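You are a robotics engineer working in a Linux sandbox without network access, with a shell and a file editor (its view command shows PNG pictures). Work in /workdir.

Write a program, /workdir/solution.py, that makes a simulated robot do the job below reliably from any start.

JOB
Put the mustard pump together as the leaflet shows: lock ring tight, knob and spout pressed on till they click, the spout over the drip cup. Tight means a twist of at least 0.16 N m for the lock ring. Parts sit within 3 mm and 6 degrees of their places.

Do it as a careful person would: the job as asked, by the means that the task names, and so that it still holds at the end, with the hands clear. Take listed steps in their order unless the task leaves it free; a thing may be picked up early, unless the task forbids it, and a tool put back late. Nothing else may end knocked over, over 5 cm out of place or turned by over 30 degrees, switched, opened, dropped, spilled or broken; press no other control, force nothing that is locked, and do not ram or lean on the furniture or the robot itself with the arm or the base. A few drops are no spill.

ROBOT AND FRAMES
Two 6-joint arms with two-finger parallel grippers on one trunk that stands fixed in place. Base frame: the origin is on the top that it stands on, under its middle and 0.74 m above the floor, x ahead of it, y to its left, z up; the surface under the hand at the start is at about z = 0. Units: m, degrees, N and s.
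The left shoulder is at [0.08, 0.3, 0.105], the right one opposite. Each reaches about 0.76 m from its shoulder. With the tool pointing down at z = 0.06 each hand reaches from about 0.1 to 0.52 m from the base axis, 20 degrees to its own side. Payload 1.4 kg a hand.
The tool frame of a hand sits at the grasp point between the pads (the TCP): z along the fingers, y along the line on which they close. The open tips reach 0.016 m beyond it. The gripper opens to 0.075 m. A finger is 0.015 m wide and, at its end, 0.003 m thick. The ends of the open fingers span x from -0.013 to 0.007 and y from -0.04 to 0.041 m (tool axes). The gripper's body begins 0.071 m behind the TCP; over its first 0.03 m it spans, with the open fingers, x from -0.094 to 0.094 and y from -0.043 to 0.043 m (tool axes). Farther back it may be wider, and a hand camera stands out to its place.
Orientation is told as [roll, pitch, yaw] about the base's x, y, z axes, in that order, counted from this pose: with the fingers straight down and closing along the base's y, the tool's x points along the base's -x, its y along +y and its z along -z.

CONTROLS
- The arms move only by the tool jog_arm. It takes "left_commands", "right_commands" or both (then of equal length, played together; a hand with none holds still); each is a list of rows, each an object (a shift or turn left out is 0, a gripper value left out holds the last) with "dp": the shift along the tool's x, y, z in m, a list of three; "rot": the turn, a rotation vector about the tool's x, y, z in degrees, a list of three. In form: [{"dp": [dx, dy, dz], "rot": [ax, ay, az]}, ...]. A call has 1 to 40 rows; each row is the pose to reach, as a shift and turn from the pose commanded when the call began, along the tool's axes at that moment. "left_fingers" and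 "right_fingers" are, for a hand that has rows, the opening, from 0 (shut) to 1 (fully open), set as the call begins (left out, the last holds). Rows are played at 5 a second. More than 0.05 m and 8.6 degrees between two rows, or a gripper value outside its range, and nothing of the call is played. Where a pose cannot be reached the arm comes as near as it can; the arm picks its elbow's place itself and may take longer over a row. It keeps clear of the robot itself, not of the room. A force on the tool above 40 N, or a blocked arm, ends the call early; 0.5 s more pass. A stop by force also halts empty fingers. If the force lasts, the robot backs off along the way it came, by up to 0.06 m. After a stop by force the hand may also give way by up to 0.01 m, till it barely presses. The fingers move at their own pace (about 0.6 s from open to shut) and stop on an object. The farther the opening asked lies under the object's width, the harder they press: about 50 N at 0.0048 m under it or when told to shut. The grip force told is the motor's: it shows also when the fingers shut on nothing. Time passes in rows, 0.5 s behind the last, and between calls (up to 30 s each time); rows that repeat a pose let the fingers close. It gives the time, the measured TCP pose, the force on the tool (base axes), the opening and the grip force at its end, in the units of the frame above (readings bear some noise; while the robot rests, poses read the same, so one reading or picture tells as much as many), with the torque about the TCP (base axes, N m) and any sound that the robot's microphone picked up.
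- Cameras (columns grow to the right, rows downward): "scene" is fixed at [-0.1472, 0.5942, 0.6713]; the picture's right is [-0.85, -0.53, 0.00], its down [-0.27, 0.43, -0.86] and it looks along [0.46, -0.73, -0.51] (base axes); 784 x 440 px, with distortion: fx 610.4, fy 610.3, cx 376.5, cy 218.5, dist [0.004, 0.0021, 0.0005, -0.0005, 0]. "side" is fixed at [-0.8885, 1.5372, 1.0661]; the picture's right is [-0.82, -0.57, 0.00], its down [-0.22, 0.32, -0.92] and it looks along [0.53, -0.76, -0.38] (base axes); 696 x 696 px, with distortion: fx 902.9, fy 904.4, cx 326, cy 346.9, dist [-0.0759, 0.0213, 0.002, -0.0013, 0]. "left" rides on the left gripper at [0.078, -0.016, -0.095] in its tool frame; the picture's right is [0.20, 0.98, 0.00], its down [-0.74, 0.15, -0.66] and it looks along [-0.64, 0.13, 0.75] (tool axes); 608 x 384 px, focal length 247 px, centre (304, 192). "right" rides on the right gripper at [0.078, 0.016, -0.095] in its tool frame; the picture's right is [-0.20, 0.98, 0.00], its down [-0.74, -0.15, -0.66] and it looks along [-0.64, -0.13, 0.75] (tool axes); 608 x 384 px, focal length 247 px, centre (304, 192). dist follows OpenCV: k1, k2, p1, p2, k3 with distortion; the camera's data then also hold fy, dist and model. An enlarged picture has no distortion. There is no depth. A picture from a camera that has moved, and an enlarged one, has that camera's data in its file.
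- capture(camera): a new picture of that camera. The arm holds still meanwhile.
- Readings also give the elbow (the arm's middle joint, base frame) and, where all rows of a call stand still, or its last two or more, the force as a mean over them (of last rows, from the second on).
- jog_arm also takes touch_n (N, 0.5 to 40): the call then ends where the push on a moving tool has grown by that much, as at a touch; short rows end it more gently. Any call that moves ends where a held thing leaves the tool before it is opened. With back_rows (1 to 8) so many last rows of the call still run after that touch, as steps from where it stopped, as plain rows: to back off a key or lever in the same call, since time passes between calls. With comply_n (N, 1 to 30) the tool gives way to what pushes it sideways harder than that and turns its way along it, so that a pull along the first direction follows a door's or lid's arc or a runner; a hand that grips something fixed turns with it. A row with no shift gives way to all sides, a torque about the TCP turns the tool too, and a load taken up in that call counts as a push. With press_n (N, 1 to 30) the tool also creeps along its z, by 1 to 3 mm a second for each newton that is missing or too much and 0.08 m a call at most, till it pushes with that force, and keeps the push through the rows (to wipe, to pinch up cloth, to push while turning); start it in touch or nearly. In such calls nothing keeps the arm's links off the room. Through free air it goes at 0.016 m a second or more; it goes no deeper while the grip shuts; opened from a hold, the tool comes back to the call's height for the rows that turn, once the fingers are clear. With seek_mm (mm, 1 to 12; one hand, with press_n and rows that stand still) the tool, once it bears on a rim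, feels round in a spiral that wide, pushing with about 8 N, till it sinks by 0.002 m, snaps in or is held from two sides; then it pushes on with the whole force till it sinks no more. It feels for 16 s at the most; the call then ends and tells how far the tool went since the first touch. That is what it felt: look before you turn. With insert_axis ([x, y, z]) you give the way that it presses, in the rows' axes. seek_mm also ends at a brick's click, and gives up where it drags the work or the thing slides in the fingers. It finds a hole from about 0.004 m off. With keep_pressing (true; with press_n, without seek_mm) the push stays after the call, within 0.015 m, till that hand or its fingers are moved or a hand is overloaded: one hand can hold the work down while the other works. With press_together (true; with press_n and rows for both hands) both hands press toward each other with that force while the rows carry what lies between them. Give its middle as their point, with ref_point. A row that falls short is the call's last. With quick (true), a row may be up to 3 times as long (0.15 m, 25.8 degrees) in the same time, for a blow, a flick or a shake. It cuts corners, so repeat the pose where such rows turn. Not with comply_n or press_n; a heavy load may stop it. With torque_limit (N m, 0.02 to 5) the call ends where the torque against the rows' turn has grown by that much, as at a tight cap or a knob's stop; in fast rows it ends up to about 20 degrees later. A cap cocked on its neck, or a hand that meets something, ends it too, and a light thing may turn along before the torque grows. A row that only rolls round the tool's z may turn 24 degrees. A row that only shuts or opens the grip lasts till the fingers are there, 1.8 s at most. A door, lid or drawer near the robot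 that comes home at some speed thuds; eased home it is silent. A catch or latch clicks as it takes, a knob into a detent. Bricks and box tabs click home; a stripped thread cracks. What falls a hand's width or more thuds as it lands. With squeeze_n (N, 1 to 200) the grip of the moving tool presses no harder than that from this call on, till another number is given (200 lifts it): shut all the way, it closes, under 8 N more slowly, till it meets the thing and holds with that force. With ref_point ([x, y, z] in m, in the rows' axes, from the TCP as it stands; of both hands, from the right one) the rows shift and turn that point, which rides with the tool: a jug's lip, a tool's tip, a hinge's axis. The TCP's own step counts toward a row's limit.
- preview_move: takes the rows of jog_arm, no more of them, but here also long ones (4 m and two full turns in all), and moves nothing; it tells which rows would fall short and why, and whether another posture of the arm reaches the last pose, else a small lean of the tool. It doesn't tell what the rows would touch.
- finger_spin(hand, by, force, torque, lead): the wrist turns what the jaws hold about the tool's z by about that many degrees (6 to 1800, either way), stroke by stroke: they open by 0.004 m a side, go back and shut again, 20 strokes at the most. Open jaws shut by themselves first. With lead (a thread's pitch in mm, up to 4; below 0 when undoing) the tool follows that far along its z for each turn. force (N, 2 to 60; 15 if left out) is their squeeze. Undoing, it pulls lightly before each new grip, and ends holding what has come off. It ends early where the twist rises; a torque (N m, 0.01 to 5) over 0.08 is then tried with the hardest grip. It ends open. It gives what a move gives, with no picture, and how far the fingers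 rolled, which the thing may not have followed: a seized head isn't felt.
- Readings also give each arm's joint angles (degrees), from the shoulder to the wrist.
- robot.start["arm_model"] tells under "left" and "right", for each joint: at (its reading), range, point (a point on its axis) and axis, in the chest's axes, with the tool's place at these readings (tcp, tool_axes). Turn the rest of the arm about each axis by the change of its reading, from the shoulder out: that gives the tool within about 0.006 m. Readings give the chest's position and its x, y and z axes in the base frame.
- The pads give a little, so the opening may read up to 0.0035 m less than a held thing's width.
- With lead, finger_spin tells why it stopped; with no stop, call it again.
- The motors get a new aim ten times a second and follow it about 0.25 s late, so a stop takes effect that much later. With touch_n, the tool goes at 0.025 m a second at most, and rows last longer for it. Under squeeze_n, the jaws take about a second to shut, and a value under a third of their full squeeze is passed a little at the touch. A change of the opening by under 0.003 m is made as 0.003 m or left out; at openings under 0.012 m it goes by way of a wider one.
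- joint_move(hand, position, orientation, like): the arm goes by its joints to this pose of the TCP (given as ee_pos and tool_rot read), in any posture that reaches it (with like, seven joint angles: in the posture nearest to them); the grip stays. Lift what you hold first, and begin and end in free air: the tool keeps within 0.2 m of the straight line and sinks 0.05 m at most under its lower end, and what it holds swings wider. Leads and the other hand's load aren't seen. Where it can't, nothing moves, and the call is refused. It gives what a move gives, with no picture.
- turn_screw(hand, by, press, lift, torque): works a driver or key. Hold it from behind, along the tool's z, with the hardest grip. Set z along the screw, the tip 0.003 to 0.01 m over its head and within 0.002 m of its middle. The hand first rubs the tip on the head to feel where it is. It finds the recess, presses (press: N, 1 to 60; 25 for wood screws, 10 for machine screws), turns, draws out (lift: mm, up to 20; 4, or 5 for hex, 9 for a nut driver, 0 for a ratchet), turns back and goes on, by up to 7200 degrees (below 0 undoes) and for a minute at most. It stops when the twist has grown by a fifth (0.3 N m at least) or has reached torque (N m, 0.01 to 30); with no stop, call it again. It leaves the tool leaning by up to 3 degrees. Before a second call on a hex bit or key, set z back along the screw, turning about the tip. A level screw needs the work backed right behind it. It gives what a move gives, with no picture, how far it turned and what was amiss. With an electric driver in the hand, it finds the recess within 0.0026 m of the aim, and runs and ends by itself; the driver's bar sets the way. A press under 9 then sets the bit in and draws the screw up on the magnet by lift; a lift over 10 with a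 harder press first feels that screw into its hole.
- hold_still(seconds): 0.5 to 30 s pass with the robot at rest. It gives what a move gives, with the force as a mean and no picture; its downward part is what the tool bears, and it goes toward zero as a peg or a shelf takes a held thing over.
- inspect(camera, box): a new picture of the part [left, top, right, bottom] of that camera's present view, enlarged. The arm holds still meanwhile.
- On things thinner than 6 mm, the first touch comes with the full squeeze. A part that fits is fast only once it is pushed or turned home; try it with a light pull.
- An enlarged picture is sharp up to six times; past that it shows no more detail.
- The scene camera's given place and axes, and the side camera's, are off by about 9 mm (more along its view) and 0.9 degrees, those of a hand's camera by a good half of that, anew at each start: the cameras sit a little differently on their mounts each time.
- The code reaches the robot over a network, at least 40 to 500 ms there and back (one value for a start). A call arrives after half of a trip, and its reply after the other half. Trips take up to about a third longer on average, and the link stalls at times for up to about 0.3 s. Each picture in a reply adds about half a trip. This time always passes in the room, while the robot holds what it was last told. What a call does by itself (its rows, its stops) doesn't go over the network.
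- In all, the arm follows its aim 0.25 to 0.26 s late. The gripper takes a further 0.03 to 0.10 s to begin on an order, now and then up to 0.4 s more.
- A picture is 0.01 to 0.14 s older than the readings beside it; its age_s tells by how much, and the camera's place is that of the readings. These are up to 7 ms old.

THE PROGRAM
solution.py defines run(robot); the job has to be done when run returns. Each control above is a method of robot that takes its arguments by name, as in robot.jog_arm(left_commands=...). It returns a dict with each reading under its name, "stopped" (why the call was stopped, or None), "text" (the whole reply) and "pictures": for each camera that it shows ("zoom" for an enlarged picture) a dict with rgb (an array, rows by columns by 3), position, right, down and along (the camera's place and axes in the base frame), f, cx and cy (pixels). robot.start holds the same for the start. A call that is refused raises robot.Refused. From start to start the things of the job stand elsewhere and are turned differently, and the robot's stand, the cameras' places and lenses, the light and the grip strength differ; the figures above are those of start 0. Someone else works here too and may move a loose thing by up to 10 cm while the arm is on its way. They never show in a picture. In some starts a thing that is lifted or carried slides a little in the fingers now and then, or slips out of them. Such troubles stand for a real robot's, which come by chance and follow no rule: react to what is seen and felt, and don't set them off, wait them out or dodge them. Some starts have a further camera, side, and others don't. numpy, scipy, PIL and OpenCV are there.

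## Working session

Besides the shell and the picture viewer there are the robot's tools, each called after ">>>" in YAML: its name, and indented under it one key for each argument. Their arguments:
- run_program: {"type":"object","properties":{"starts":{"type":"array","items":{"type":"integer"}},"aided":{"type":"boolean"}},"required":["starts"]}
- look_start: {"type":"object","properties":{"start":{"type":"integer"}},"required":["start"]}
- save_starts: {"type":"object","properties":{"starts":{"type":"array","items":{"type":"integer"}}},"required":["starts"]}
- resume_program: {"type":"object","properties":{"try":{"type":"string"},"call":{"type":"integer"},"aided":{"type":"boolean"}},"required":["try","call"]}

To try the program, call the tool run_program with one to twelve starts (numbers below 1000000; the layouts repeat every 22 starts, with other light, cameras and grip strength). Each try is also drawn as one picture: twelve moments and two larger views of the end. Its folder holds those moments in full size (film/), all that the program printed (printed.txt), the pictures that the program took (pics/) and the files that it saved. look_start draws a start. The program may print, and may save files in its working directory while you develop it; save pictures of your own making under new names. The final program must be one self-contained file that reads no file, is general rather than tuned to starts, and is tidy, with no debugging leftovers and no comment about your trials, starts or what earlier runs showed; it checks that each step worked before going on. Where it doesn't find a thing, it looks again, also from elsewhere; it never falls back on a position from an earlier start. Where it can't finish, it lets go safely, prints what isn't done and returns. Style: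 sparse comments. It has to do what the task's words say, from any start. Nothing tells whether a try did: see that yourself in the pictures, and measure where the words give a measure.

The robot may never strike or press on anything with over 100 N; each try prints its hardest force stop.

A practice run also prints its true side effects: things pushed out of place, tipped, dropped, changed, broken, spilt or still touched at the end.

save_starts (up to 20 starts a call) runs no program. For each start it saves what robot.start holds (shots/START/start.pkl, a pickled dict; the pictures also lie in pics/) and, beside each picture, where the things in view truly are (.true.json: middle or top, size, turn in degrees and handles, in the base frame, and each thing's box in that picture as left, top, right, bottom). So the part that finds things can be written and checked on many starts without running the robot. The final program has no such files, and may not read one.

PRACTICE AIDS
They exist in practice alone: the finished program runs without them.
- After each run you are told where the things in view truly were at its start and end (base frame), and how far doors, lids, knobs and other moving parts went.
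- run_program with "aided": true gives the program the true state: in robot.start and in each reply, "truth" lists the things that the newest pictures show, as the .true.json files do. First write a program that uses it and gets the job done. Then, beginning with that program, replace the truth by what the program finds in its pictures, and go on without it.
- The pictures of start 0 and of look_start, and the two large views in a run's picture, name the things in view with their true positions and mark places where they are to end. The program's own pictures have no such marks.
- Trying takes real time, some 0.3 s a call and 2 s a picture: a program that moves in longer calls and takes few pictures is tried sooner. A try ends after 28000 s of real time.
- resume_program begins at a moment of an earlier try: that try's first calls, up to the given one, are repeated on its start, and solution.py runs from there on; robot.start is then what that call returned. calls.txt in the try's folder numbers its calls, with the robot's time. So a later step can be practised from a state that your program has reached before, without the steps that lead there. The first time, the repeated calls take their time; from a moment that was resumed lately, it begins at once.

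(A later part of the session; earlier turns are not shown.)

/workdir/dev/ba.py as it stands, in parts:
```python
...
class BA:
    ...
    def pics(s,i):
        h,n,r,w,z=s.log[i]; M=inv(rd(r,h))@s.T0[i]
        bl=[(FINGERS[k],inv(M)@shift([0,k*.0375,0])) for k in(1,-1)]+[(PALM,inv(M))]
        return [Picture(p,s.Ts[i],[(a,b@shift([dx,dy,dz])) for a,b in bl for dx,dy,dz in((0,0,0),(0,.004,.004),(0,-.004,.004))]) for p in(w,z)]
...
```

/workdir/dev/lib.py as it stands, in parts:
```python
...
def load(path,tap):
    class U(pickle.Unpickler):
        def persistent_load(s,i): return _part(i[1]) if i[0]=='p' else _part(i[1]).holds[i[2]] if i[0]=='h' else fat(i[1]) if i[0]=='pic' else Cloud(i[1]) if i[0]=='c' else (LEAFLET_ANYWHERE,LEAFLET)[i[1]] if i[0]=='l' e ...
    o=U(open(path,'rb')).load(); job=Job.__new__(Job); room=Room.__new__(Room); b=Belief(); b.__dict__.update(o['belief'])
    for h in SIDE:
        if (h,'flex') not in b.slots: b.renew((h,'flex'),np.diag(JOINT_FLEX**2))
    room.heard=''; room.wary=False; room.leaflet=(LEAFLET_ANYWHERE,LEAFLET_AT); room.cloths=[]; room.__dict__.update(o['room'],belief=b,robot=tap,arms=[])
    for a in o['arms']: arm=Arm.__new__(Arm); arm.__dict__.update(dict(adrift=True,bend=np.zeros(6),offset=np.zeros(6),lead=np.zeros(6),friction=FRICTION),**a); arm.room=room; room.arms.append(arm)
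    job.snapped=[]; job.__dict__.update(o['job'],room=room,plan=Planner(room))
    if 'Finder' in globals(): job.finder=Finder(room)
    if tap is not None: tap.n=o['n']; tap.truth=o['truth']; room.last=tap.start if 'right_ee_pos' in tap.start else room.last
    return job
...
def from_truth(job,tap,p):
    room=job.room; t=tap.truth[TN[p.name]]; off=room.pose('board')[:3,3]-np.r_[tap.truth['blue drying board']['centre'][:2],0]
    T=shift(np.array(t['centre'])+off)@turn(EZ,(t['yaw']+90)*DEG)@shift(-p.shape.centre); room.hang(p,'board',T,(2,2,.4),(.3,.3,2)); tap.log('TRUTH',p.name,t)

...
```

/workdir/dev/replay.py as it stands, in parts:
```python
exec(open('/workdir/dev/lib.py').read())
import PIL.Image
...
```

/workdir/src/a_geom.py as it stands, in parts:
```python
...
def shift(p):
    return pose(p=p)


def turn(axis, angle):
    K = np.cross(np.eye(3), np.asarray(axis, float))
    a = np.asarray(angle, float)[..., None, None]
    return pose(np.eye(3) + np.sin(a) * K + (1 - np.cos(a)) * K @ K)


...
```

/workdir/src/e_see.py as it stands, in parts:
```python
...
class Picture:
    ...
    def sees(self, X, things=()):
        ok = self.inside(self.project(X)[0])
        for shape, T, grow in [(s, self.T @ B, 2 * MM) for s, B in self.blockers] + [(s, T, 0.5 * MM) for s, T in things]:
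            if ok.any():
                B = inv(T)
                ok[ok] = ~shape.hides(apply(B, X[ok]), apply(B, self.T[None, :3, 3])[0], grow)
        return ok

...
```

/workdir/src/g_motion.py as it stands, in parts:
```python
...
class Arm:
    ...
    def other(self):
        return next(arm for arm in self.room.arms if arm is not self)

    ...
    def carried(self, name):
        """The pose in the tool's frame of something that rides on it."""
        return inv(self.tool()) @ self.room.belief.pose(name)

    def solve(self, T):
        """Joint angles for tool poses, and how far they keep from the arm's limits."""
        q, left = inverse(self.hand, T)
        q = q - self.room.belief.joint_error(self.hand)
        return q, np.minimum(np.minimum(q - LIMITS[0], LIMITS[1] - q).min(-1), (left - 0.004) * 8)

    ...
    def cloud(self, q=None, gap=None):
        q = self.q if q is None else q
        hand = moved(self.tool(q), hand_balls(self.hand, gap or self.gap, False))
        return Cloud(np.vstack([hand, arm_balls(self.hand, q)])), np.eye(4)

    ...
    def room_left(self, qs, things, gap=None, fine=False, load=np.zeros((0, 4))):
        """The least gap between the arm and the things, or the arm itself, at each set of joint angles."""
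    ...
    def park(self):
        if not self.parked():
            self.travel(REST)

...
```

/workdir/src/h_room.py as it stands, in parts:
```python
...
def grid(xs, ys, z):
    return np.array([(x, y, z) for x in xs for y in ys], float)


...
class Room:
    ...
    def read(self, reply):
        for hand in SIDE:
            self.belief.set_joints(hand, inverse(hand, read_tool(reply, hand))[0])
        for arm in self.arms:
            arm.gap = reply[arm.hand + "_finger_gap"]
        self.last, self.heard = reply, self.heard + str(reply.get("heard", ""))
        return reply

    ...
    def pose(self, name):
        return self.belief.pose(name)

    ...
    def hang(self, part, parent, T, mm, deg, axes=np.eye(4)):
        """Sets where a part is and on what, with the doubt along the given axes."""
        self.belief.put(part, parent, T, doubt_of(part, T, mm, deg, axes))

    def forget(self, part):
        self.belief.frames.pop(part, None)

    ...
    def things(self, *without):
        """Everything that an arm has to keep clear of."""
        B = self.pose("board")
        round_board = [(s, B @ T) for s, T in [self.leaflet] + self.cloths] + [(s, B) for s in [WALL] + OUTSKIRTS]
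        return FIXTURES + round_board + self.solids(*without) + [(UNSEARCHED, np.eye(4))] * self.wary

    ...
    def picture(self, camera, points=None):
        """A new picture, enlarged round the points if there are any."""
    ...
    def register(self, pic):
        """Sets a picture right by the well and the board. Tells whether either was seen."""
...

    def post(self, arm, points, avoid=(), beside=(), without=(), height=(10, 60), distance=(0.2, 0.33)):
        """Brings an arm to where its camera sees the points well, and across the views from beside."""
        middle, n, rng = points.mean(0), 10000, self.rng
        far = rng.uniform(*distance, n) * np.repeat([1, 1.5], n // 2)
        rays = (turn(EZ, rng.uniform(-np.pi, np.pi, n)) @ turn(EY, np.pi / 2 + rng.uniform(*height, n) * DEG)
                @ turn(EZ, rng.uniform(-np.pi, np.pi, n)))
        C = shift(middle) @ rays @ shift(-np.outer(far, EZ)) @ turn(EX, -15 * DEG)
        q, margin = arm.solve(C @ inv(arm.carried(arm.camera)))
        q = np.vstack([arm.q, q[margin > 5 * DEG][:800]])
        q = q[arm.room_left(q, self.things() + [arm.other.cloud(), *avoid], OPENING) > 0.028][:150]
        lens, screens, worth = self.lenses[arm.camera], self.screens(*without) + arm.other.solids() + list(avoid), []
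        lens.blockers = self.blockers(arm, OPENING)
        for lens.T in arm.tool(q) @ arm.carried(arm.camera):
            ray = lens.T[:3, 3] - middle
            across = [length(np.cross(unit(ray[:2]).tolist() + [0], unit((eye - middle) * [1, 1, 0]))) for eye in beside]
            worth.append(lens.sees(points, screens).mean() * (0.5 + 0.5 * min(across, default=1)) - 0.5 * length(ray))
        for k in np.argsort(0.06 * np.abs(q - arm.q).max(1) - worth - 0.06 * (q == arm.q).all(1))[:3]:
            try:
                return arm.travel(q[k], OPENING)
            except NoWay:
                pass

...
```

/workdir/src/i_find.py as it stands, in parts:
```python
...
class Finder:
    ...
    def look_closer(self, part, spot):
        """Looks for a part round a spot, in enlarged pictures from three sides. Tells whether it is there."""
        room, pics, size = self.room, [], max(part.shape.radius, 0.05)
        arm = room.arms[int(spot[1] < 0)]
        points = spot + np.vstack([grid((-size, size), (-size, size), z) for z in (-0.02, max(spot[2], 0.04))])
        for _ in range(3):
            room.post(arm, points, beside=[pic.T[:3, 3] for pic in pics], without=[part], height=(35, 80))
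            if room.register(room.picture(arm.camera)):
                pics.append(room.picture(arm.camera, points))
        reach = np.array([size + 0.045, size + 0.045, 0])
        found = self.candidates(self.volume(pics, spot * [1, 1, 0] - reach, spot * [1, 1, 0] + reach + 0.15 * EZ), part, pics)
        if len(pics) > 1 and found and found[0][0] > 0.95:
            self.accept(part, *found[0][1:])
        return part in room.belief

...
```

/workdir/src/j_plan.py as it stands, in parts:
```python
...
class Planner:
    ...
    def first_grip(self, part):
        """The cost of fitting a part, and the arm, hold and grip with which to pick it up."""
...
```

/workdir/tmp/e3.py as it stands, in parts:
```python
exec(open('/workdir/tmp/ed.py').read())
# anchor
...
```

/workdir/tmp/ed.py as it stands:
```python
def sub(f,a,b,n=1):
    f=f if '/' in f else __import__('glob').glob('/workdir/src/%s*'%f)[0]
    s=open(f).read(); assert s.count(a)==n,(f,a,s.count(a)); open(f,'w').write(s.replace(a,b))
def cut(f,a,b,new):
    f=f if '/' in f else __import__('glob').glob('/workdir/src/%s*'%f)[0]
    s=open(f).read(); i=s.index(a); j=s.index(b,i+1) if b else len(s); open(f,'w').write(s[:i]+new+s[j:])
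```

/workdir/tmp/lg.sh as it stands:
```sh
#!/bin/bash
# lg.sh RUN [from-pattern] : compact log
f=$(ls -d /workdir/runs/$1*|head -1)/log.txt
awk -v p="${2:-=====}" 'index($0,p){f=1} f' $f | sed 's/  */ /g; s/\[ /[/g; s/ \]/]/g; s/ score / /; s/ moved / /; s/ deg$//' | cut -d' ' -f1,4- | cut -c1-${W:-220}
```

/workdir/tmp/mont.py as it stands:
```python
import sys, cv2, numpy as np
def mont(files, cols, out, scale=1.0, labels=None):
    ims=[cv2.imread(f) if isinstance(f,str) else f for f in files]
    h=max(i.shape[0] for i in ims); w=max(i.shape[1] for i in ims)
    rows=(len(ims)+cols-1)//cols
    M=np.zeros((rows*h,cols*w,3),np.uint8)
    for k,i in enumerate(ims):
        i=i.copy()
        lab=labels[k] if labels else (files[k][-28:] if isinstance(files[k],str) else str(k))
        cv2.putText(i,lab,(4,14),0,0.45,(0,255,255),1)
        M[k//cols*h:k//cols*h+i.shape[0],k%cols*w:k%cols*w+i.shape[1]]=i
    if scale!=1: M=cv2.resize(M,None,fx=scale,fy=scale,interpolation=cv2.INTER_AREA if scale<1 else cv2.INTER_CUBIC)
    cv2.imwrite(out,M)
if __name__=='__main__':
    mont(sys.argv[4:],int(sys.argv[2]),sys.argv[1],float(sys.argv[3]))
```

```bash
cd /workdir/runs/042_start13/pics; python3 /workdir/tmp/mont.py /workdir/tmp/m.jpg 3 0.7 499_right.png 502_right.png 504_right.png 506_zoom.png 507_right.png 511_right.png 512_zoom.png 515_zoom.png 521_zoom.png
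```

```text
(no output)
```

View /workdir/tmp/m.jpg

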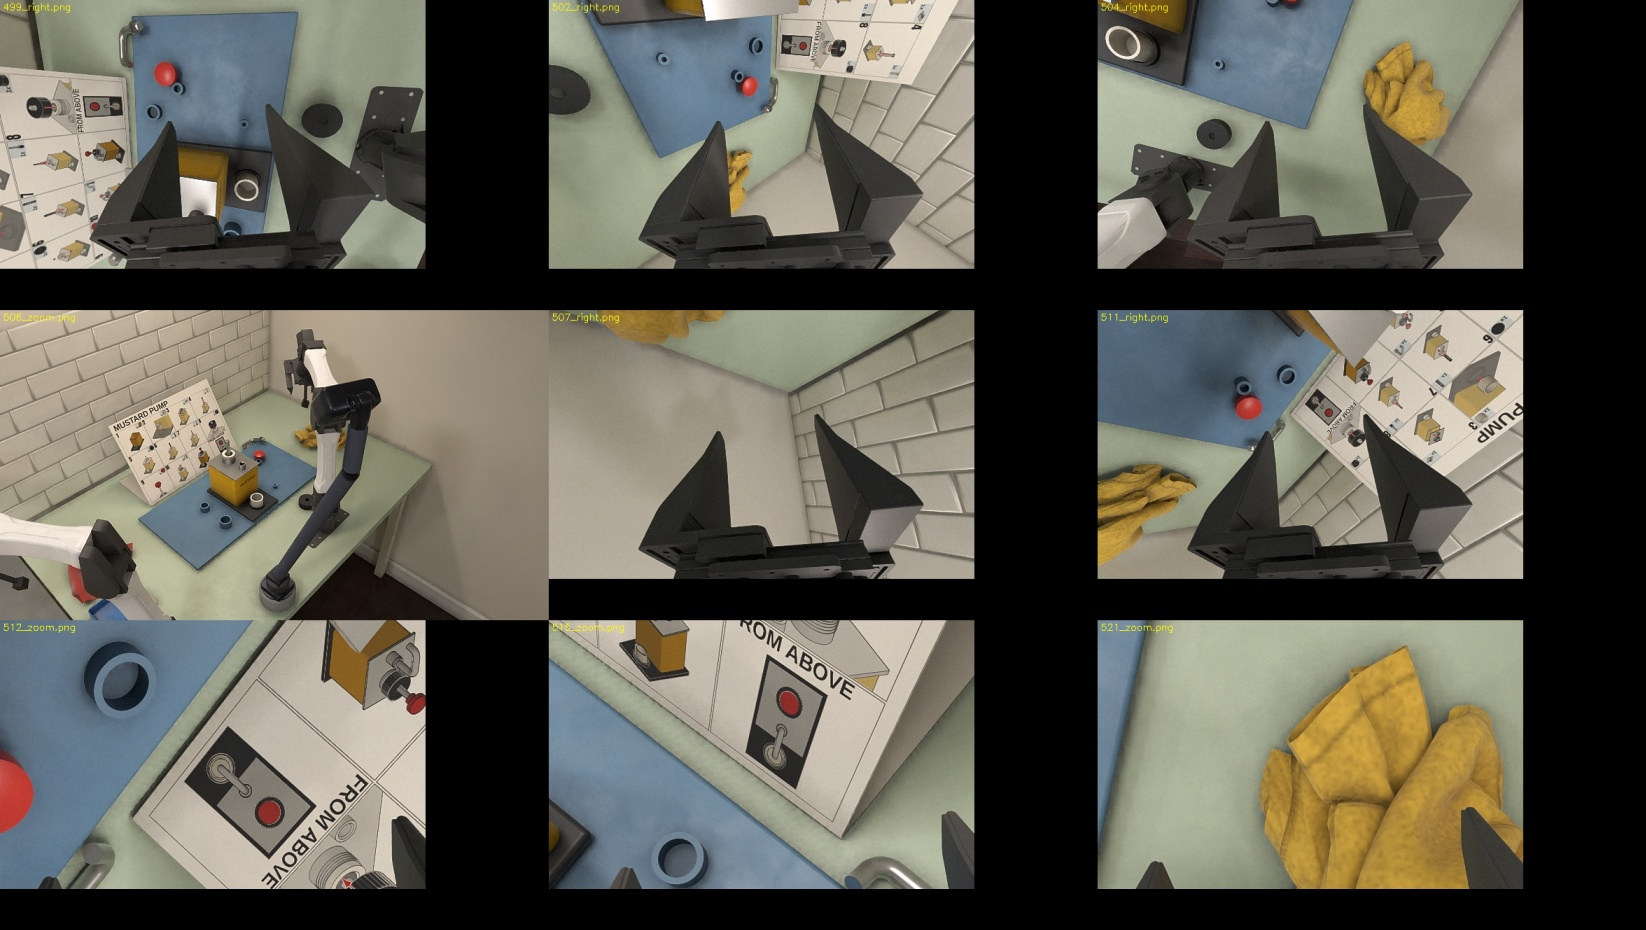

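```bash
cd /workdir; cat dev/replay.py | head -60; cat src/c_arm.py; cat > tmp/t1.py <<'E'
exec(open('/workdir/dev/lib.py').read())
tap=type('T',(),{'start':{'right_ee_pos':0}})(); job=load('runs/042_start13/s_plunger.pkl',tap); room=job.room
B=room.pose('board'); off=B[:3,3]-np.r_[tap.truth['blue drying board']['centre'][:2],0]; print(off)
c=np.array([.162,-.338,0])+off*[1,1,0]
room.hang(RING,'board',shift(c),1,1)
for job.plan.leeway in (0,.002,.004):
    r=job.plan.first_grip(RING); print(r[0], r[1].hand if len(r)>1 else None)
room.forget(RING); room.wary=True
for arm in room.arms:
  for height,distance in (((35,80),(.2,.33)),((10,89),(.2,.33))):
    n=10000; rng=room.rng; middle=c+[0,0,.02]
    far = rng.uniform(*distance, n) * np.repeat([1, 1.5], n // 2)
    rays = (turn(EZ, rng.uniform(-np.pi, np.pi, n)) @ turn(EY, np.pi / 2 + rng.uniform(*height, n) * DEG)@ turn(EZ, rng.uniform(-np.pi, np.pi, n)))
    C = shift(middle) @ rays @ shift(-np.outer(far, EZ)) @ turn(EX, -15 * DEG)
    q, margin = arm.solve(C @ inv(arm.carried(arm.camera)))
    q=q[margin>5*DEG]; rl=arm.room_left(q, room.things() + [arm.other.cloud()], OPENING) if len(q) else np.zeros(0)
    print(arm.hand,height,len(q),(rl>.028).sum())
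E
python3 tmp/t1.py
```

```text
exec(open('/workdir/dev/lib.py').read())
import PIL.Image
def loadpic(p):
    j=json.load(open(p.replace('.png','.json'))); j['rgb']=np.array(PIL.Image.open(p).convert('RGB')); return j
class Fake:
    Refused=Exception
    def __init__(s,n): s.start=pickle.load(open(f'/workdir/shots/{n}/start.pkl','rb')); s.n=0; s.truth={}
    def capture(s,camera): return {'pictures':{camera:s.next}}
    def inspect(s,camera,box): return {'pictures':{'zoom':s.next}}
    def log(s,*a): pass
def replay(run,n,verbose=True):
    """re-registers the pictures of a survey run; gives job with .pics"""
    rb=Fake(n); job=Job(rb); room=job.room; fs=sorted(f for f in glob.glob(run+'/pics/*.png') if '/000_' not in f); job.pics=[]; out=[]
    rb.truth=load(run+'/s_survey.pkl',type('T',(),{})()).room.robot.truth
    park=np.r_[REST[0],RAISED[1:]] if '027' in run else REST
    for h in SIDE: room.belief.set_joints(h,park)
    for arm in room.arms: arm.gap=OPENING
    for k,f in enumerate(fs):
        rb.next=loadpic(f)
        if k==0: pic=room.overview()
        elif 'zoom' in f:
            arm=room.arms[int(rb.next['position'][1]<0)] if k==1 or 'zoom' in fs[k-1] else arm
            room.picture(arm.camera); room.sight_fingers(arm)
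            if k>1 and 'zoom' not in fs[k-1]: room.belief.set_joints(arm.hand,park)
            continue
        else: pic=room.picture(arm.camera)
        sc=[]; orig=room.observe
        room.observe=lambda *a,**k: (lambda f:(sc.append('%.2f'%f.score),f)[1])(orig(*a,**k))
        ok=room.register(pic); del room.observe
        out.append(pic.camera[0]+('' if ok else '!')+'/'.join(sc))
        if ok: job.pics.append(pic)
    if verbose: print(n,' '.join(out),(room.pose('board')[:2,3]-rb.truth['blue drying board']['centre'][:2])*1e3)
    return job
ALL=[0,1,3,4,5,6,7,8,9,10,11,13,14,15,16,18,19,20,21]
if __name__=='__main__':
    for n in ALL:
        job=replay(f'/workdir/runs/{"027" if n in [0,1,3,4,6,9,10,11,13,14] else "028"}_start{n}',n); save(job,f'/workdir/dev/sv{n}')


# ---------------------------------------------------------------- the arms

SIDE = {"left": 1, "right": -1}
DOWN = pose(np.diag([-1.0, 1, -1]))
UPPER_ARM, FOREARM, ELBOW_KINK = 0.264, np.hypot(0.245, 0.06), np.arctan2(0.06, 0.245)
WRIST = np.array([-0.044, 0, -0.1662])
LIMITS = np.array([[-148, -88, 2, -88, 2, -118], [173, 118, 175, 88, 178, 118]]) * DEG


def links(hand, q):
    """The frames at the shoulder, the elbow, the two wrist joints and the tool."""
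    s, q = SIDE[hand], np.moveaxis(q, -1, 0)
    shoulder = shift([0.06, 0.3 * s, 0.105]) @ turn(EZ, -s * q[0]) @ shift([0.02, 0, 0]) @ turn(EY, q[1])
    elbow = shoulder @ shift([0, 0, UPPER_ARM]) @ turn(EY, q[2] - np.pi / 2)
    pitch = elbow @ shift([0.245, 0, 0.06]) @ turn(EY, q[3] - np.pi / 2)
    yaw = pitch @ shift([0, 0, -0.074]) @ turn(EX, s * (q[4] - np.pi / 2))
    return shoulder, elbow, pitch, yaw, yaw @ turn(EZ, s * q[5]) @ DOWN @ shift(-WRIST)


def forward(hand, q):
    return links(hand, q)[-1]


def inverse(hand, T):
    """Joint angles for tool poses, and how much reach is left."""
    s = SIDE[hand]
    x, y, z = (T[..., :3, k] for k in range(3))
    W = T[..., :3, :3] @ WRIST + T[..., :3, 3] - [0.06, 0.3 * s, 0.105]
    az = np.arctan2(W[..., 1], W[..., 0])
    c, n = np.cos(az), np.sin(az)
    tilt = np.arctan2(z[..., 0] * c + z[..., 1] * n, -z[..., 2])
    axis = np.stack([c * np.cos(tilt), n * np.cos(tilt), np.sin(tilt)], -1)
    r = np.hypot(W[..., 0], W[..., 1]) - 0.02 - 0.074 * np.sin(tilt)
    h = W[..., 2] + 0.074 * np.cos(tilt)
    d = np.hypot(r, h)
    q1 = np.arctan2(r, h) - np.arccos(np.clip((UPPER_ARM ** 2 + d * d - FOREARM ** 2) / (2 * UPPER_ARM * d), -1, 1))
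    q2 = np.arccos(np.clip((d * d - UPPER_ARM ** 2 - FOREARM ** 2) / (2 * UPPER_ARM * FOREARM), -1, 1)) + ELBOW_KINK
    q4 = np.pi / 2 + s * np.arcsin(np.clip(z[..., 1] * c - z[..., 0] * n, -1, 1))
    q5 = s * np.arctan2(-(y * axis).sum(-1), -(x * axis).sum(-1))
    return np.stack([-s * az, q1, q2, np.pi - tilt - q1 - q2, q4, q5], -1), UPPER_ARM + FOREARM - d


def jacobian(hand, q, point=np.zeros(3)):
    """How a point of the tool and the tool's axes move with each joint, in base axes."""
    T = forward(hand, q + np.vstack([np.zeros(6), np.eye(6) * 1e-5]))
    X = T[:, :3, :3] @ point + T[:, :3, 3]
    w = Rotation.from_matrix(T[1:, :3, :3] @ T[0, :3, :3].T).as_rotvec()
    return np.hstack([X[1:] - X[0], w]).T / 1e-5
[-0. -0.  0.]
7.29848636491862 right
7.29848636491862 right
6.315025283112726 right
left (35, 80) 373 46
left (10, 89) 621 34
right (35, 80) 133 0
right (10, 89) 120 0
```

```bash
cd /workdir; W=170 tmp/lg.sh 042_start11 | grep -v travel | sed -n 1,60p | cut -c1-150; cd runs/042_start11/pics; python3 /workdir/tmp/mont.py /workdir/tmp/m.jpg 3 0.7 054_zoom.png 057_zoom.png 061_zoom.png 064_zoom.png 068_zoom.png 071_zoom.png 075_zoom.png 078_zoom.png 082_zoom.png
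```

```text
(no output)
```

View /workdir/tmp/m.jpg

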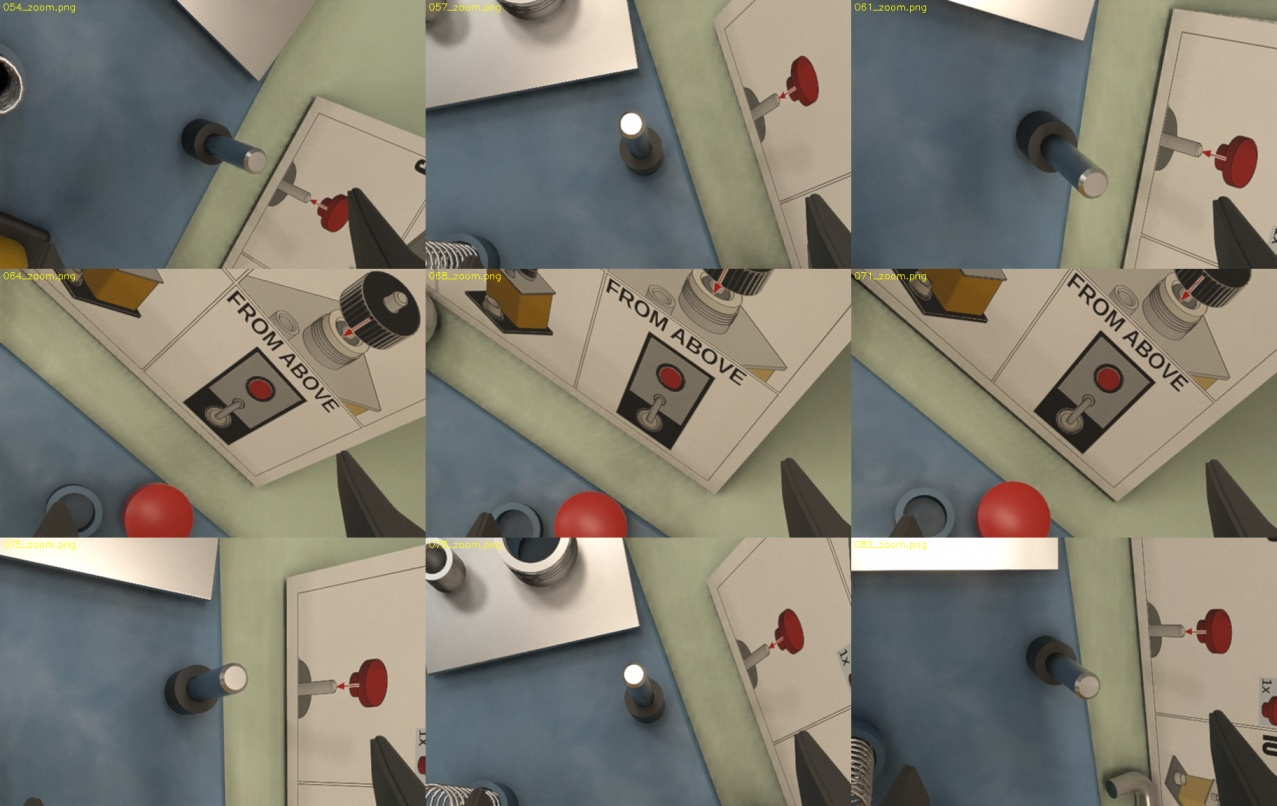

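```bash
cd /workdir/runs/042_start11/pics; python3 /workdir/tmp/mont.py /workdir/tmp/m.jpg 3 0.6 044_right.png 046_right.png 047_right.png 048_right.png 049_right.png 050_right.png; sed -n 18,45p ../log.txt | cut -c1-130
```

```text
#26 t74 c3  obs r:well 0.63/122 0.8 | r:board 0.83/138 0.6 | r:well 0.65/121 0.2
#26 t74 c3  travel r [ 26 -27 115  65  46  35] [ 0.92 -0.01  0.12]
#28 t80 c3  obs r:well 0.68/286 2.3 | r:board 0.58/162 1.6 | r:well 0.68/287 0.3
#28 t80 c3  travel r [-63 -30 111  63  73 -90] [0.38 1.51 2.25]
#31 t86 c3  obs r:well 0.70/192 2.1 | r:board 0.79/123 0.4 | r:well 0.70/192 0.1
#31 t86 c3  travel r [-40  15  65  60  90   0] [ 0.93 -0.06  0.85]
#31 t86 c27  travel r [-40  15  65  60  90   0] [0. 0. 0.]
#32 t86 c27  travel r [-40  15  65  60  90   0] [0. 0. 0.]
#33 t86 c27  travel r [-40  15  65  60  90   0] [0. 0. 0.]
#34 t86 c27 CLOSER lock ring False
#34 t86 c27  travel r [-40  15  65  60  90   0] [0. 0. 0.]
#35 t86 c27  travel r [-40  15  65  60  90   0] [0. 0. 0.]
#36 t86 c27  travel r [-40  15  65  60  90   0] [0. 0. 0.]
#37 t86 c27 CLOSER lock ring False
#38 t116 c28  travel r [16 30 53 81 68 62] [-1.85 -0.79 -0.74]
#41 t121 c28  obs r:well 0.63/193 1.3 | r:board 0.77/155 1.2 | r:well 0.58/190 0.2
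#41 t121 c28  travel r [  7  31  55  80  56 107] [ 1.17 -0.18 -0.47]
#44 t126 c28  obs r:well 0.70/103 2.3 | r:board 0.84/199 0.4 | r:well 0.71/103 0.2
#44 t126 c28  travel r [26 28 52 81 84 95] [ 2.03  0.74 -6.24]
#46 t126 c29  obs r:well 0.62/302 1.0 | r:board 0.69/226 0.3 | r:well 0.63/302 0.3
#46 t126 c29 CLOSER lock ring False
#47 t131 c29  travel r [-11   8  89  52  80 113] [-0.47  0.24 -0.68]
#50 t134 c29  obs r:well 0.62/196 1.2 | r:board 0.89/114 0.3 | r:well 0.63/196 0.1
#50 t134 c29  travel r [-26  23  69  68  59 112] [-0.91  0.19  1.77]
#53 t138 c30  obs r:well 0.68/252 1.2 | r:board 0.88/149 0.2 | r:well 0.69/251 0.2
#53 t138 c30  travel r [-24  -3 108  37  61 108] [-0.32  0.4   1.03]
#55 t138 c30  obs r:well 0.54/208 2.6 | r:board 0.81/130 2.6 | r:well 0.49/207 0.1
#55 t138 c30 CLOSER lock ring False
```

View /workdir/tmp/m.jpg

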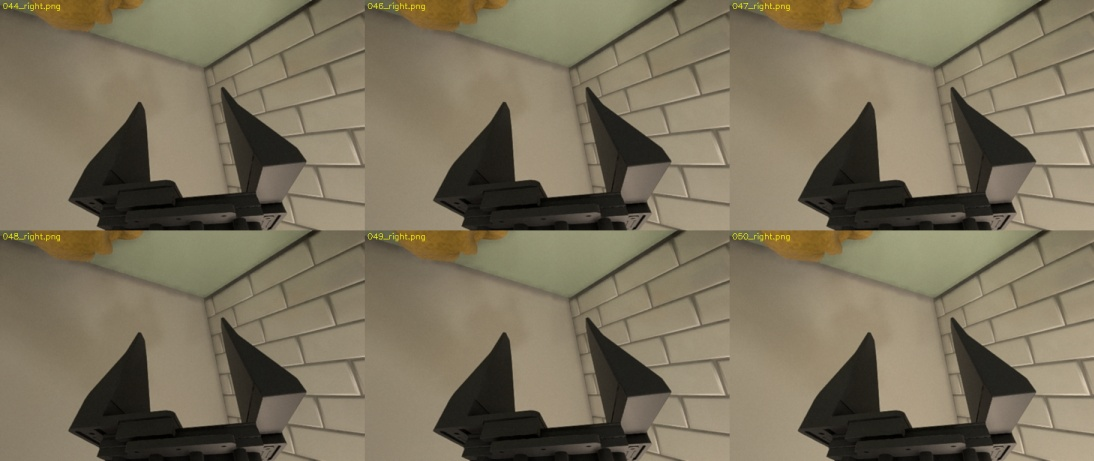

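```bash
cd /workdir; cat > tmp/e.py <<'E'
exec(open('/workdir/tmp/ed.py').read())
cut('h_','    def post(','        lens, screens, worth','''    def post(self, arm, points, avoid=(), beside=(), without=(), height=(10, 60), distance=(0.2, 0.33), n=5000):
        """Brings an arm to where its camera sees the points well, and across the views from beside."""
        middle, draw, things = points.mean(0), self.rng.uniform, self.things() + [arm.other.cloud(), *avoid]
        free = lambda q: q[arm.room_left(q, things, OPENING) > 0.028]
        q = free(arm.q[None])
        for farther, aslant in ((1, 0), (1.5, 0), (1.3, 15 * DEG)):
            if len(q) < 150:
                rays = turn(EZ, draw(0, 2 * np.pi, n)) @ turn(EY, np.pi / 2 + draw(*height, n) * DEG) @ turn(EZ, draw(0, 2 * np.pi, n))
                C = (shift(middle) @ rays @ shift(-np.outer(draw(*distance, n) * farther, EZ))
                     @ turn(EY, draw(-2, 2, n) * aslant) @ turn(EX, draw(-1, 1, n) * aslant - 15 * DEG))
                more, margin = arm.solve(C @ inv(arm.carried(arm.camera)))
                q = np.vstack([q, free(more[margin > 5 * DEG][:600])])[:150]
''')
cut('i_','''        arm = room.arms[int(spot[1] < 0)]
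''','        reach = ','''        near = room.arms[int(spot[1] < 0)]
        points = spot + np.vstack([grid((-size, size), (-size, size), z) for z in (-0.02, max(spot[2], 0.04))])
        for arm in [near] * 3 + [near.other] * 3:
            if len(pics) < 3:
                room.post(arm, points, beside=[pic.T[:3, 3] for pic in pics], without=[part], height=(35, 80))
                wide = room.picture(arm.camera)
                if wide.sees(points).mean() > 0.5 and room.register(wide):
                    pics.append(room.picture(arm.camera, points))
                else:
                    arm.park()
''')
E
python3 tmp/e.py; cat src/e_see.py src/f_belief.py
```

```text
# ---------------------------------------------------------------- pictures

BOARD_COLOUR, TABLE_COLOUR = np.array([[-0.45, -0.25, 0.22], [-0.13, -0.12, -0.05]])


def ramp(x, a, b):
    return np.clip((x - a) / (b - a), 0, 1)


def likeness(F, stuff):
    """How much balanced colours (log brightness, red/green, blue/green) look like a stuff."""
    L, a, b = F[..., 0], F[..., 1], F[..., 2]
    if stuff == "yellow":
        return ramp(b, -0.35, -0.6) * ramp(a, 0.75, 0.55)
    if stuff == "red":
        return ramp(a, 0.3, 0.55) * ramp(b, -0.45, -0.25)
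    if stuff == "blue":
        return ramp(b - a, 0.12, 0.3)
    if stuff == "black":
        return ramp(L, -0.45, -0.8) * ramp(np.hypot(a, b) - 0.2 * ramp(L, -0.9, -1.4), 0.35, 0.2)
    if stuff == "white":
        return ramp(L, -0.8, -0.5) * ramp(np.hypot(a, b), 0.25, 0.15)
    return np.ones_like(L)


class Picture:
    def __init__(self, data, T=None, blockers=()):
        axes = np.array([data["right"], data["down"], data["along"]], float).T
        self.told = pose(Rotation.from_matrix(axes).as_matrix(), np.array(data["position"], float))
        self.T = self.told if T is None else T
        self.f, self.c = data["f"], np.array([data["cx"], data["cy"]]) - 0.5
        self.size = np.array(data["rgb"].shape[1::-1])
        self.blockers, self.data = list(blockers), data
        self.levels = [data["rgb"].astype(np.float32)]
        for _ in range(3):
            self.levels.append(cv2.pyrDown(self.levels[-1]))
        self.grey = np.array([5.1, 0.11, -0.12], np.float32)

    def project(self, X):
        Y = apply(inv(self.T), X.reshape(-1, 3)).reshape(X.shape)
        z = np.maximum(Y[..., 2], 1e-3)
        return Y[..., :2] / z[..., None] * self.f + self.c, z

    def rays(self, u):
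        return np.c_[(u - self.c) / self.f, np.ones(len(u))]

    def ground(self, u, z):
        """Where the pixels' rays come down to a height, or else a point far along them."""
        d = self.rays(u) @ self.T[:3, :3].T
        return self.T[:3, 3] + d * np.clip((z - self.T[2, 3]) / np.minimum(d[:, 2:], -1e-3), 0.05, 2)

    def inside(self, u, border=2):
        return ((u > border) & (u < self.size - 1 - border)).all(-1)

    def sees(self, X, things=()):
        ok = self.inside(self.project(X)[0])
        for shape, T, grow in [(s, self.T @ B, 2 * MM) for s, B in self.blockers] + [(s, T, 0.5 * MM) for s, T in things]:
            if ok.any():
                B = inv(T)
                ok[ok] = ~shape.hides(apply(B, X[ok]), apply(B, self.T[None, :3, 3])[0], grow)
        return ok

    def rgb_at(self, u, level=0):
        flat = (u.reshape(-1, 2) / 2 ** level).astype(np.float32)
        grid = np.resize(flat, (len(flat) // 1000 + 1, 1000, 2)) if len(flat) else np.zeros((1, 1, 2), np.float32)
        out = cv2.remap(self.levels[level], grid, None, cv2.INTER_LINEAR, borderMode=cv2.BORDER_REPLICATE)
        return out.reshape(-1, 3)[:len(flat)].reshape(u.shape[:-1] + (3,))

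    def colour(self, rgb):
        c = np.log(rgb + 10)
        return np.stack([c.mean(-1), c[..., 0] - c[..., 1], c[..., 2] - c[..., 1]], -1) - self.grey

    def scan(self, u, n, stuff, reach):
        """Edge strength along the normals n through u. Gives strengths, their offsets and the step."""
        step = max(1.0, reach / 20)
        level = int(np.clip(np.log2(step) + 0.3, 0, 3))
        half = int(reach / step) + 4
        s = np.arange(-half, half + 1) * step
        line = u[:, None] + n[:, None] * s[:, None]
        side = n[:, None, ::-1] * [1.5 * step, -1.5 * step]
        taps = [gaussian_filter1d(self.rgb_at(line + k * side, level), 0.6, axis=1) for k in (-1, 0, 1)]
        mean = sum(taps) / 3
        scale = gaussian_filter1d(mean, 2, axis=1) + 15
        weigh = lambda d: np.hypot(length(d / scale), 2 * length(d / scale - (d / scale).mean(-1, keepdims=True)))
        g = weigh(np.gradient(mean, axis=1))
        across = np.maximum(g - 0.7 * weigh((taps[2] - taps[0]) / 3) - 0.008, 0)
        before, after = np.roll(g, 1, 1), np.roll(g, -1, 1)
        strength = across / (across + 0.04) * (g >= before) * (g > after) * self.inside(line)
        strength[:, :3] = strength[:, -3:] = 0
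        inner = self.colour(np.roll(mean, 2, 1))
        for k in np.unique(stuff[stuff >= 0]):
            strength[stuff == k] *= 0.1 + 0.9 * likeness(inner[stuff == k], STUFFS[k])
        fine = np.clip(0.5 * (before - after) / (before - 2 * g + after - 1e-9), -0.5, 0.5)
        return strength, s + fine * step, step


def outline_in(pic, shape, T, things, most):
    """A shape's outline in a picture: pixels, normals, stuff, and the normal shift per twist of the shape."""
    B = inv(T) @ pic.T
    X, N, stuff = shape.outline(B[:3, 3], most)
    ok = pic.sees(apply(T, X), things)
    X, N, stuff = X[ok], N[ok], stuff[ok]
    Y = (X - B[:3, 3]) @ B[:3, :3]
    n = unit((N @ B[:3, :3])[:, :2])
    plane = np.c_[n, -(n * Y[:, :2]).sum(1) / Y[:, 2]] * pic.f / Y[:, 2:] @ B[:3, :3].T
    return Y[:, :2] / Y[:, 2:] * pic.f + pic.c, n, stuff, np.c_[plane, np.cross(X, plane)]


def rarity(n):
    """Weights that let the few edges at a long thing's ends count as much as its sides."""
    w = 1 / (((n @ (n.T @ n)) * n).sum(1) / len(n) + 0.1)
    return w / w.mean()


class Fit:
    def __init__(self, T, info, score, count):
        self.T, self.info, self.score, self.count = T, info, score, count

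    def merit(self):
        return self.score * self.count / (self.count + 15)


def search_pose(shape, T, pics, cov, things, rng):
    """The twist within cov under which the outline meets the most edges."""
    rows = []
    for pic in pics:
        u, n, stuff, J = outline_in(pic, shape, T, things, max(500 // len(pics), 120))
        if len(u) > 5:
            reach = np.clip(3 * np.sqrt(np.percentile(((J @ cov) * J).sum(1), 80)), 4, 200)
            strength, s, step = pic.scan(u, n, stuff, reach)
            rows.append((strength * rarity(n)[:, None], J / step))
    if not rows:
        return np.zeros(6)
    width = max(r[0].shape[1] for r in rows) + 2
    E = np.vstack([np.pad(e, ((0, 0), ((width - e.shape[1]) // 2,) * 2)) for e, J in rows]).astype(np.float32)
    J = np.vstack([J for e, J in rows])
    root = np.linalg.cholesky(cov + 1e-14 * np.eye(6))
    J, base = (J @ root).astype(np.float32), np.arange(len(E))[:, None] * width
    offsets = np.abs(np.arange(width)[:, None] - np.arange(width))
    z = rng.normal(size=(2500, 6)) * 1.1
    for blur in (2.5, 1.8, 1.3, 1.0, 0.8):
        table = (E[:, None, :] * np.exp(-0.5 * (offsets / blur) ** 2).astype(np.float32)).max(2).ravel()
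        at = np.clip(J @ z.T.astype(np.float32) + width / 2, 0, width - 1).astype(np.int32)
        score = table[base + at].mean(0) - 0.004 * (z * z).sum(1)
        best = z[np.argsort(-score)[:30]]
        jitter = np.linalg.cholesky(np.linalg.inv(J.T @ J / len(J) / (0.35 * blur) ** 2 + np.eye(6) * 8))
        z = np.vstack([best, np.repeat(best, 30, 0) + rng.normal(size=(900, 6)) @ jitter.T])
    return root @ best[0]


def fit_pose(shape, T0, pics, cov, things=(), start=None, searches=2, slack=0.3 * MM):
    """Fits a shape's outline to the edges in the pictures. T0 and cov are what is known beforehand.

    start is another pose and covariance to search from."""
    (T, near), rng = start or (T0, cov), np.random.default_rng(0)
    for k in range(searches):
        T = T @ twist(search_pose(shape, T, pics, near * 0.12 ** k, things, rng))
    prior = np.linalg.inv(cov + 1e-14 * np.eye(6))
    info, score, count = np.zeros((6, 6)), 0.0, 0
    for wide in (2.5, 1.5, 1.0):
        rows = []
        for pic in pics:
            u, n, stuff, J = outline_in(pic, shape, T, things, 500)
            if len(u) > 5:
                tol = np.hypot(0.6, slack * np.median(length(J[:, :3])))
                strength, s, step = pic.scan(u, n, stuff, 3 * tol * wide)
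                k = (strength * np.exp(-0.5 * (s / tol / wide / 1.5) ** 2)).argmax(1)[:, None]
                rows.append((J / tol, np.take_along_axis(s, k, 1)[:, 0] / tol, np.take_along_axis(strength, k, 1)[:, 0],
                             rarity(n)))
        if not rows:
            return Fit(T0, np.zeros((6, 6)), 0.0, 0)
        J, e, strength, rare = (np.concatenate(x) for x in zip(*rows))
        d, off = np.zeros(6), untwist(inv(T0) @ T)
        for _ in range(5):
            w = strength / (1 + ((e - J @ d) / wide) ** 2) ** 2 * min(0.5, 40 * len(rows) / len(e))
            info = (J.T * w) @ J
            d = np.linalg.solve(info + prior, (J.T * w) @ e - prior @ off)
        T = T @ twist(d)
        score, count = np.mean(rare * np.minimum(strength * 1.6, 1) * np.exp(-0.5 * (e - J @ d) ** 2)), len(e)
    return Fit(T, info, score, count)


# ---------------------------------------------------------------- what is known

JOINT_OFFSETS = np.array([0.7, 0.9, 1.2, 2.2, 2.2, 2.2]) * DEG
JOINT_PLAY = np.array([0.12, 0.2, 0.2, 0.35, 0.35, 0.5]) * DEG
JOINT_FLEX = np.array([0.05, 0.3, 0.3, 0.3, 0.2, 0.1]) * DEG


class Belief:
    """A joint Gaussian estimate of frames that hang on one another: hands, cameras and things."""

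    def __init__(self):
        self.frames, self.slots, self.q = {}, {}, {}
        self.x, self.P = np.zeros(0), np.zeros((0, 0))

    def __contains__(self, name):
        return name in self.frames

    def renew(self, key, cov, keep=0.0):
        if key not in self.slots:
            self.slots[key] = slice(len(self.x), len(self.x) + 6)
            self.x, self.P = np.pad(self.x, (0, 6)), np.pad(self.P, (0, 6))
        i = self.slots[key]
        self.x[i] *= keep
        self.P[i] *= keep
        self.P[:, i] *= keep
        self.P[i, i] += cov

    def put(self, name, parent, T, cov):
        """Hangs a frame, whose pose in the room is T, on a parent."""
        self.frames[name] = parent, inv(self.pose(parent)) @ T
        self.renew(name, cov)

    def set_joints(self, hand, q):
        if hand not in self.q:
            self.renew(hand, np.diag(JOINT_OFFSETS ** 2))
        change = np.abs(q - self.q.get(hand, np.inf)).max()
        if change > 0.3 * DEG:
            for kind, size, keep in (("play", JOINT_PLAY, 0.85 * np.exp(-change / (25 * DEG))),
                                     ("flex", JOINT_FLEX, np.exp(-change / (90 * DEG)))):
                self.renew((hand, kind), np.diag(size ** 2) * (1 - keep ** 2), keep)
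        self.q[hand] = q

    def joint_error(self, hand, x=None):
        x = self.x if x is None else x
        return sum(x[..., self.slots[key]] for key in (hand, (hand, "play"), (hand, "flex")))

    def pose(self, name, x=None):
        x = self.x if x is None else x
        if name is None:
            return np.eye(4)
        if name in SIDE:
            return forward(name, self.q[name] + self.joint_error(name, x))
        parent, base = self.frames[name]
        return self.pose(parent, x) @ base @ twist(x[..., self.slots[name]])

    def relation(self, a, b):
        """The pose of b in a's frame, and how it changes with the state."""
        X = self.x + np.eye(len(self.x) + 1, len(self.x), -1) * 1e-6
        T = inv(self.pose(a, X)) @ self.pose(b, X)
        return T[0], untwist(inv(T[0]) @ T[1:]).T / 1e-6

    def doubt(self, a, b):
        A = self.relation(a, b)[1]
        return A @ self.P @ A.T + 1e-12 * np.eye(6)

    def widen(self, a, b, factor):
        """Makes the doubt about b as seen from a so many times as large."""
        PA = self.P @ self.relation(a, b)[1].T
        self.P += (factor ** 2 - 1) * PA @ np.linalg.solve(self.doubt(a, b), PA.T)

    def absorb(self, camera, name, T, info):
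        """Takes in that a thing was fitted at T in a camera's frame."""
        x0 = self.x.copy()
        for _ in range(3):
            now, A = self.relation(camera, name)
            PA = self.P @ A.T
            S = A @ PA + 1e-12 * np.eye(6)
            self.x = x0 + PA @ np.linalg.solve(S, untwist(inv(now) @ T) + A @ (self.x - x0))
        self.P -= PA @ np.linalg.solve(np.eye(6) + info @ S, info) @ PA.T
        self.P = (self.P + self.P.T) / 2
```

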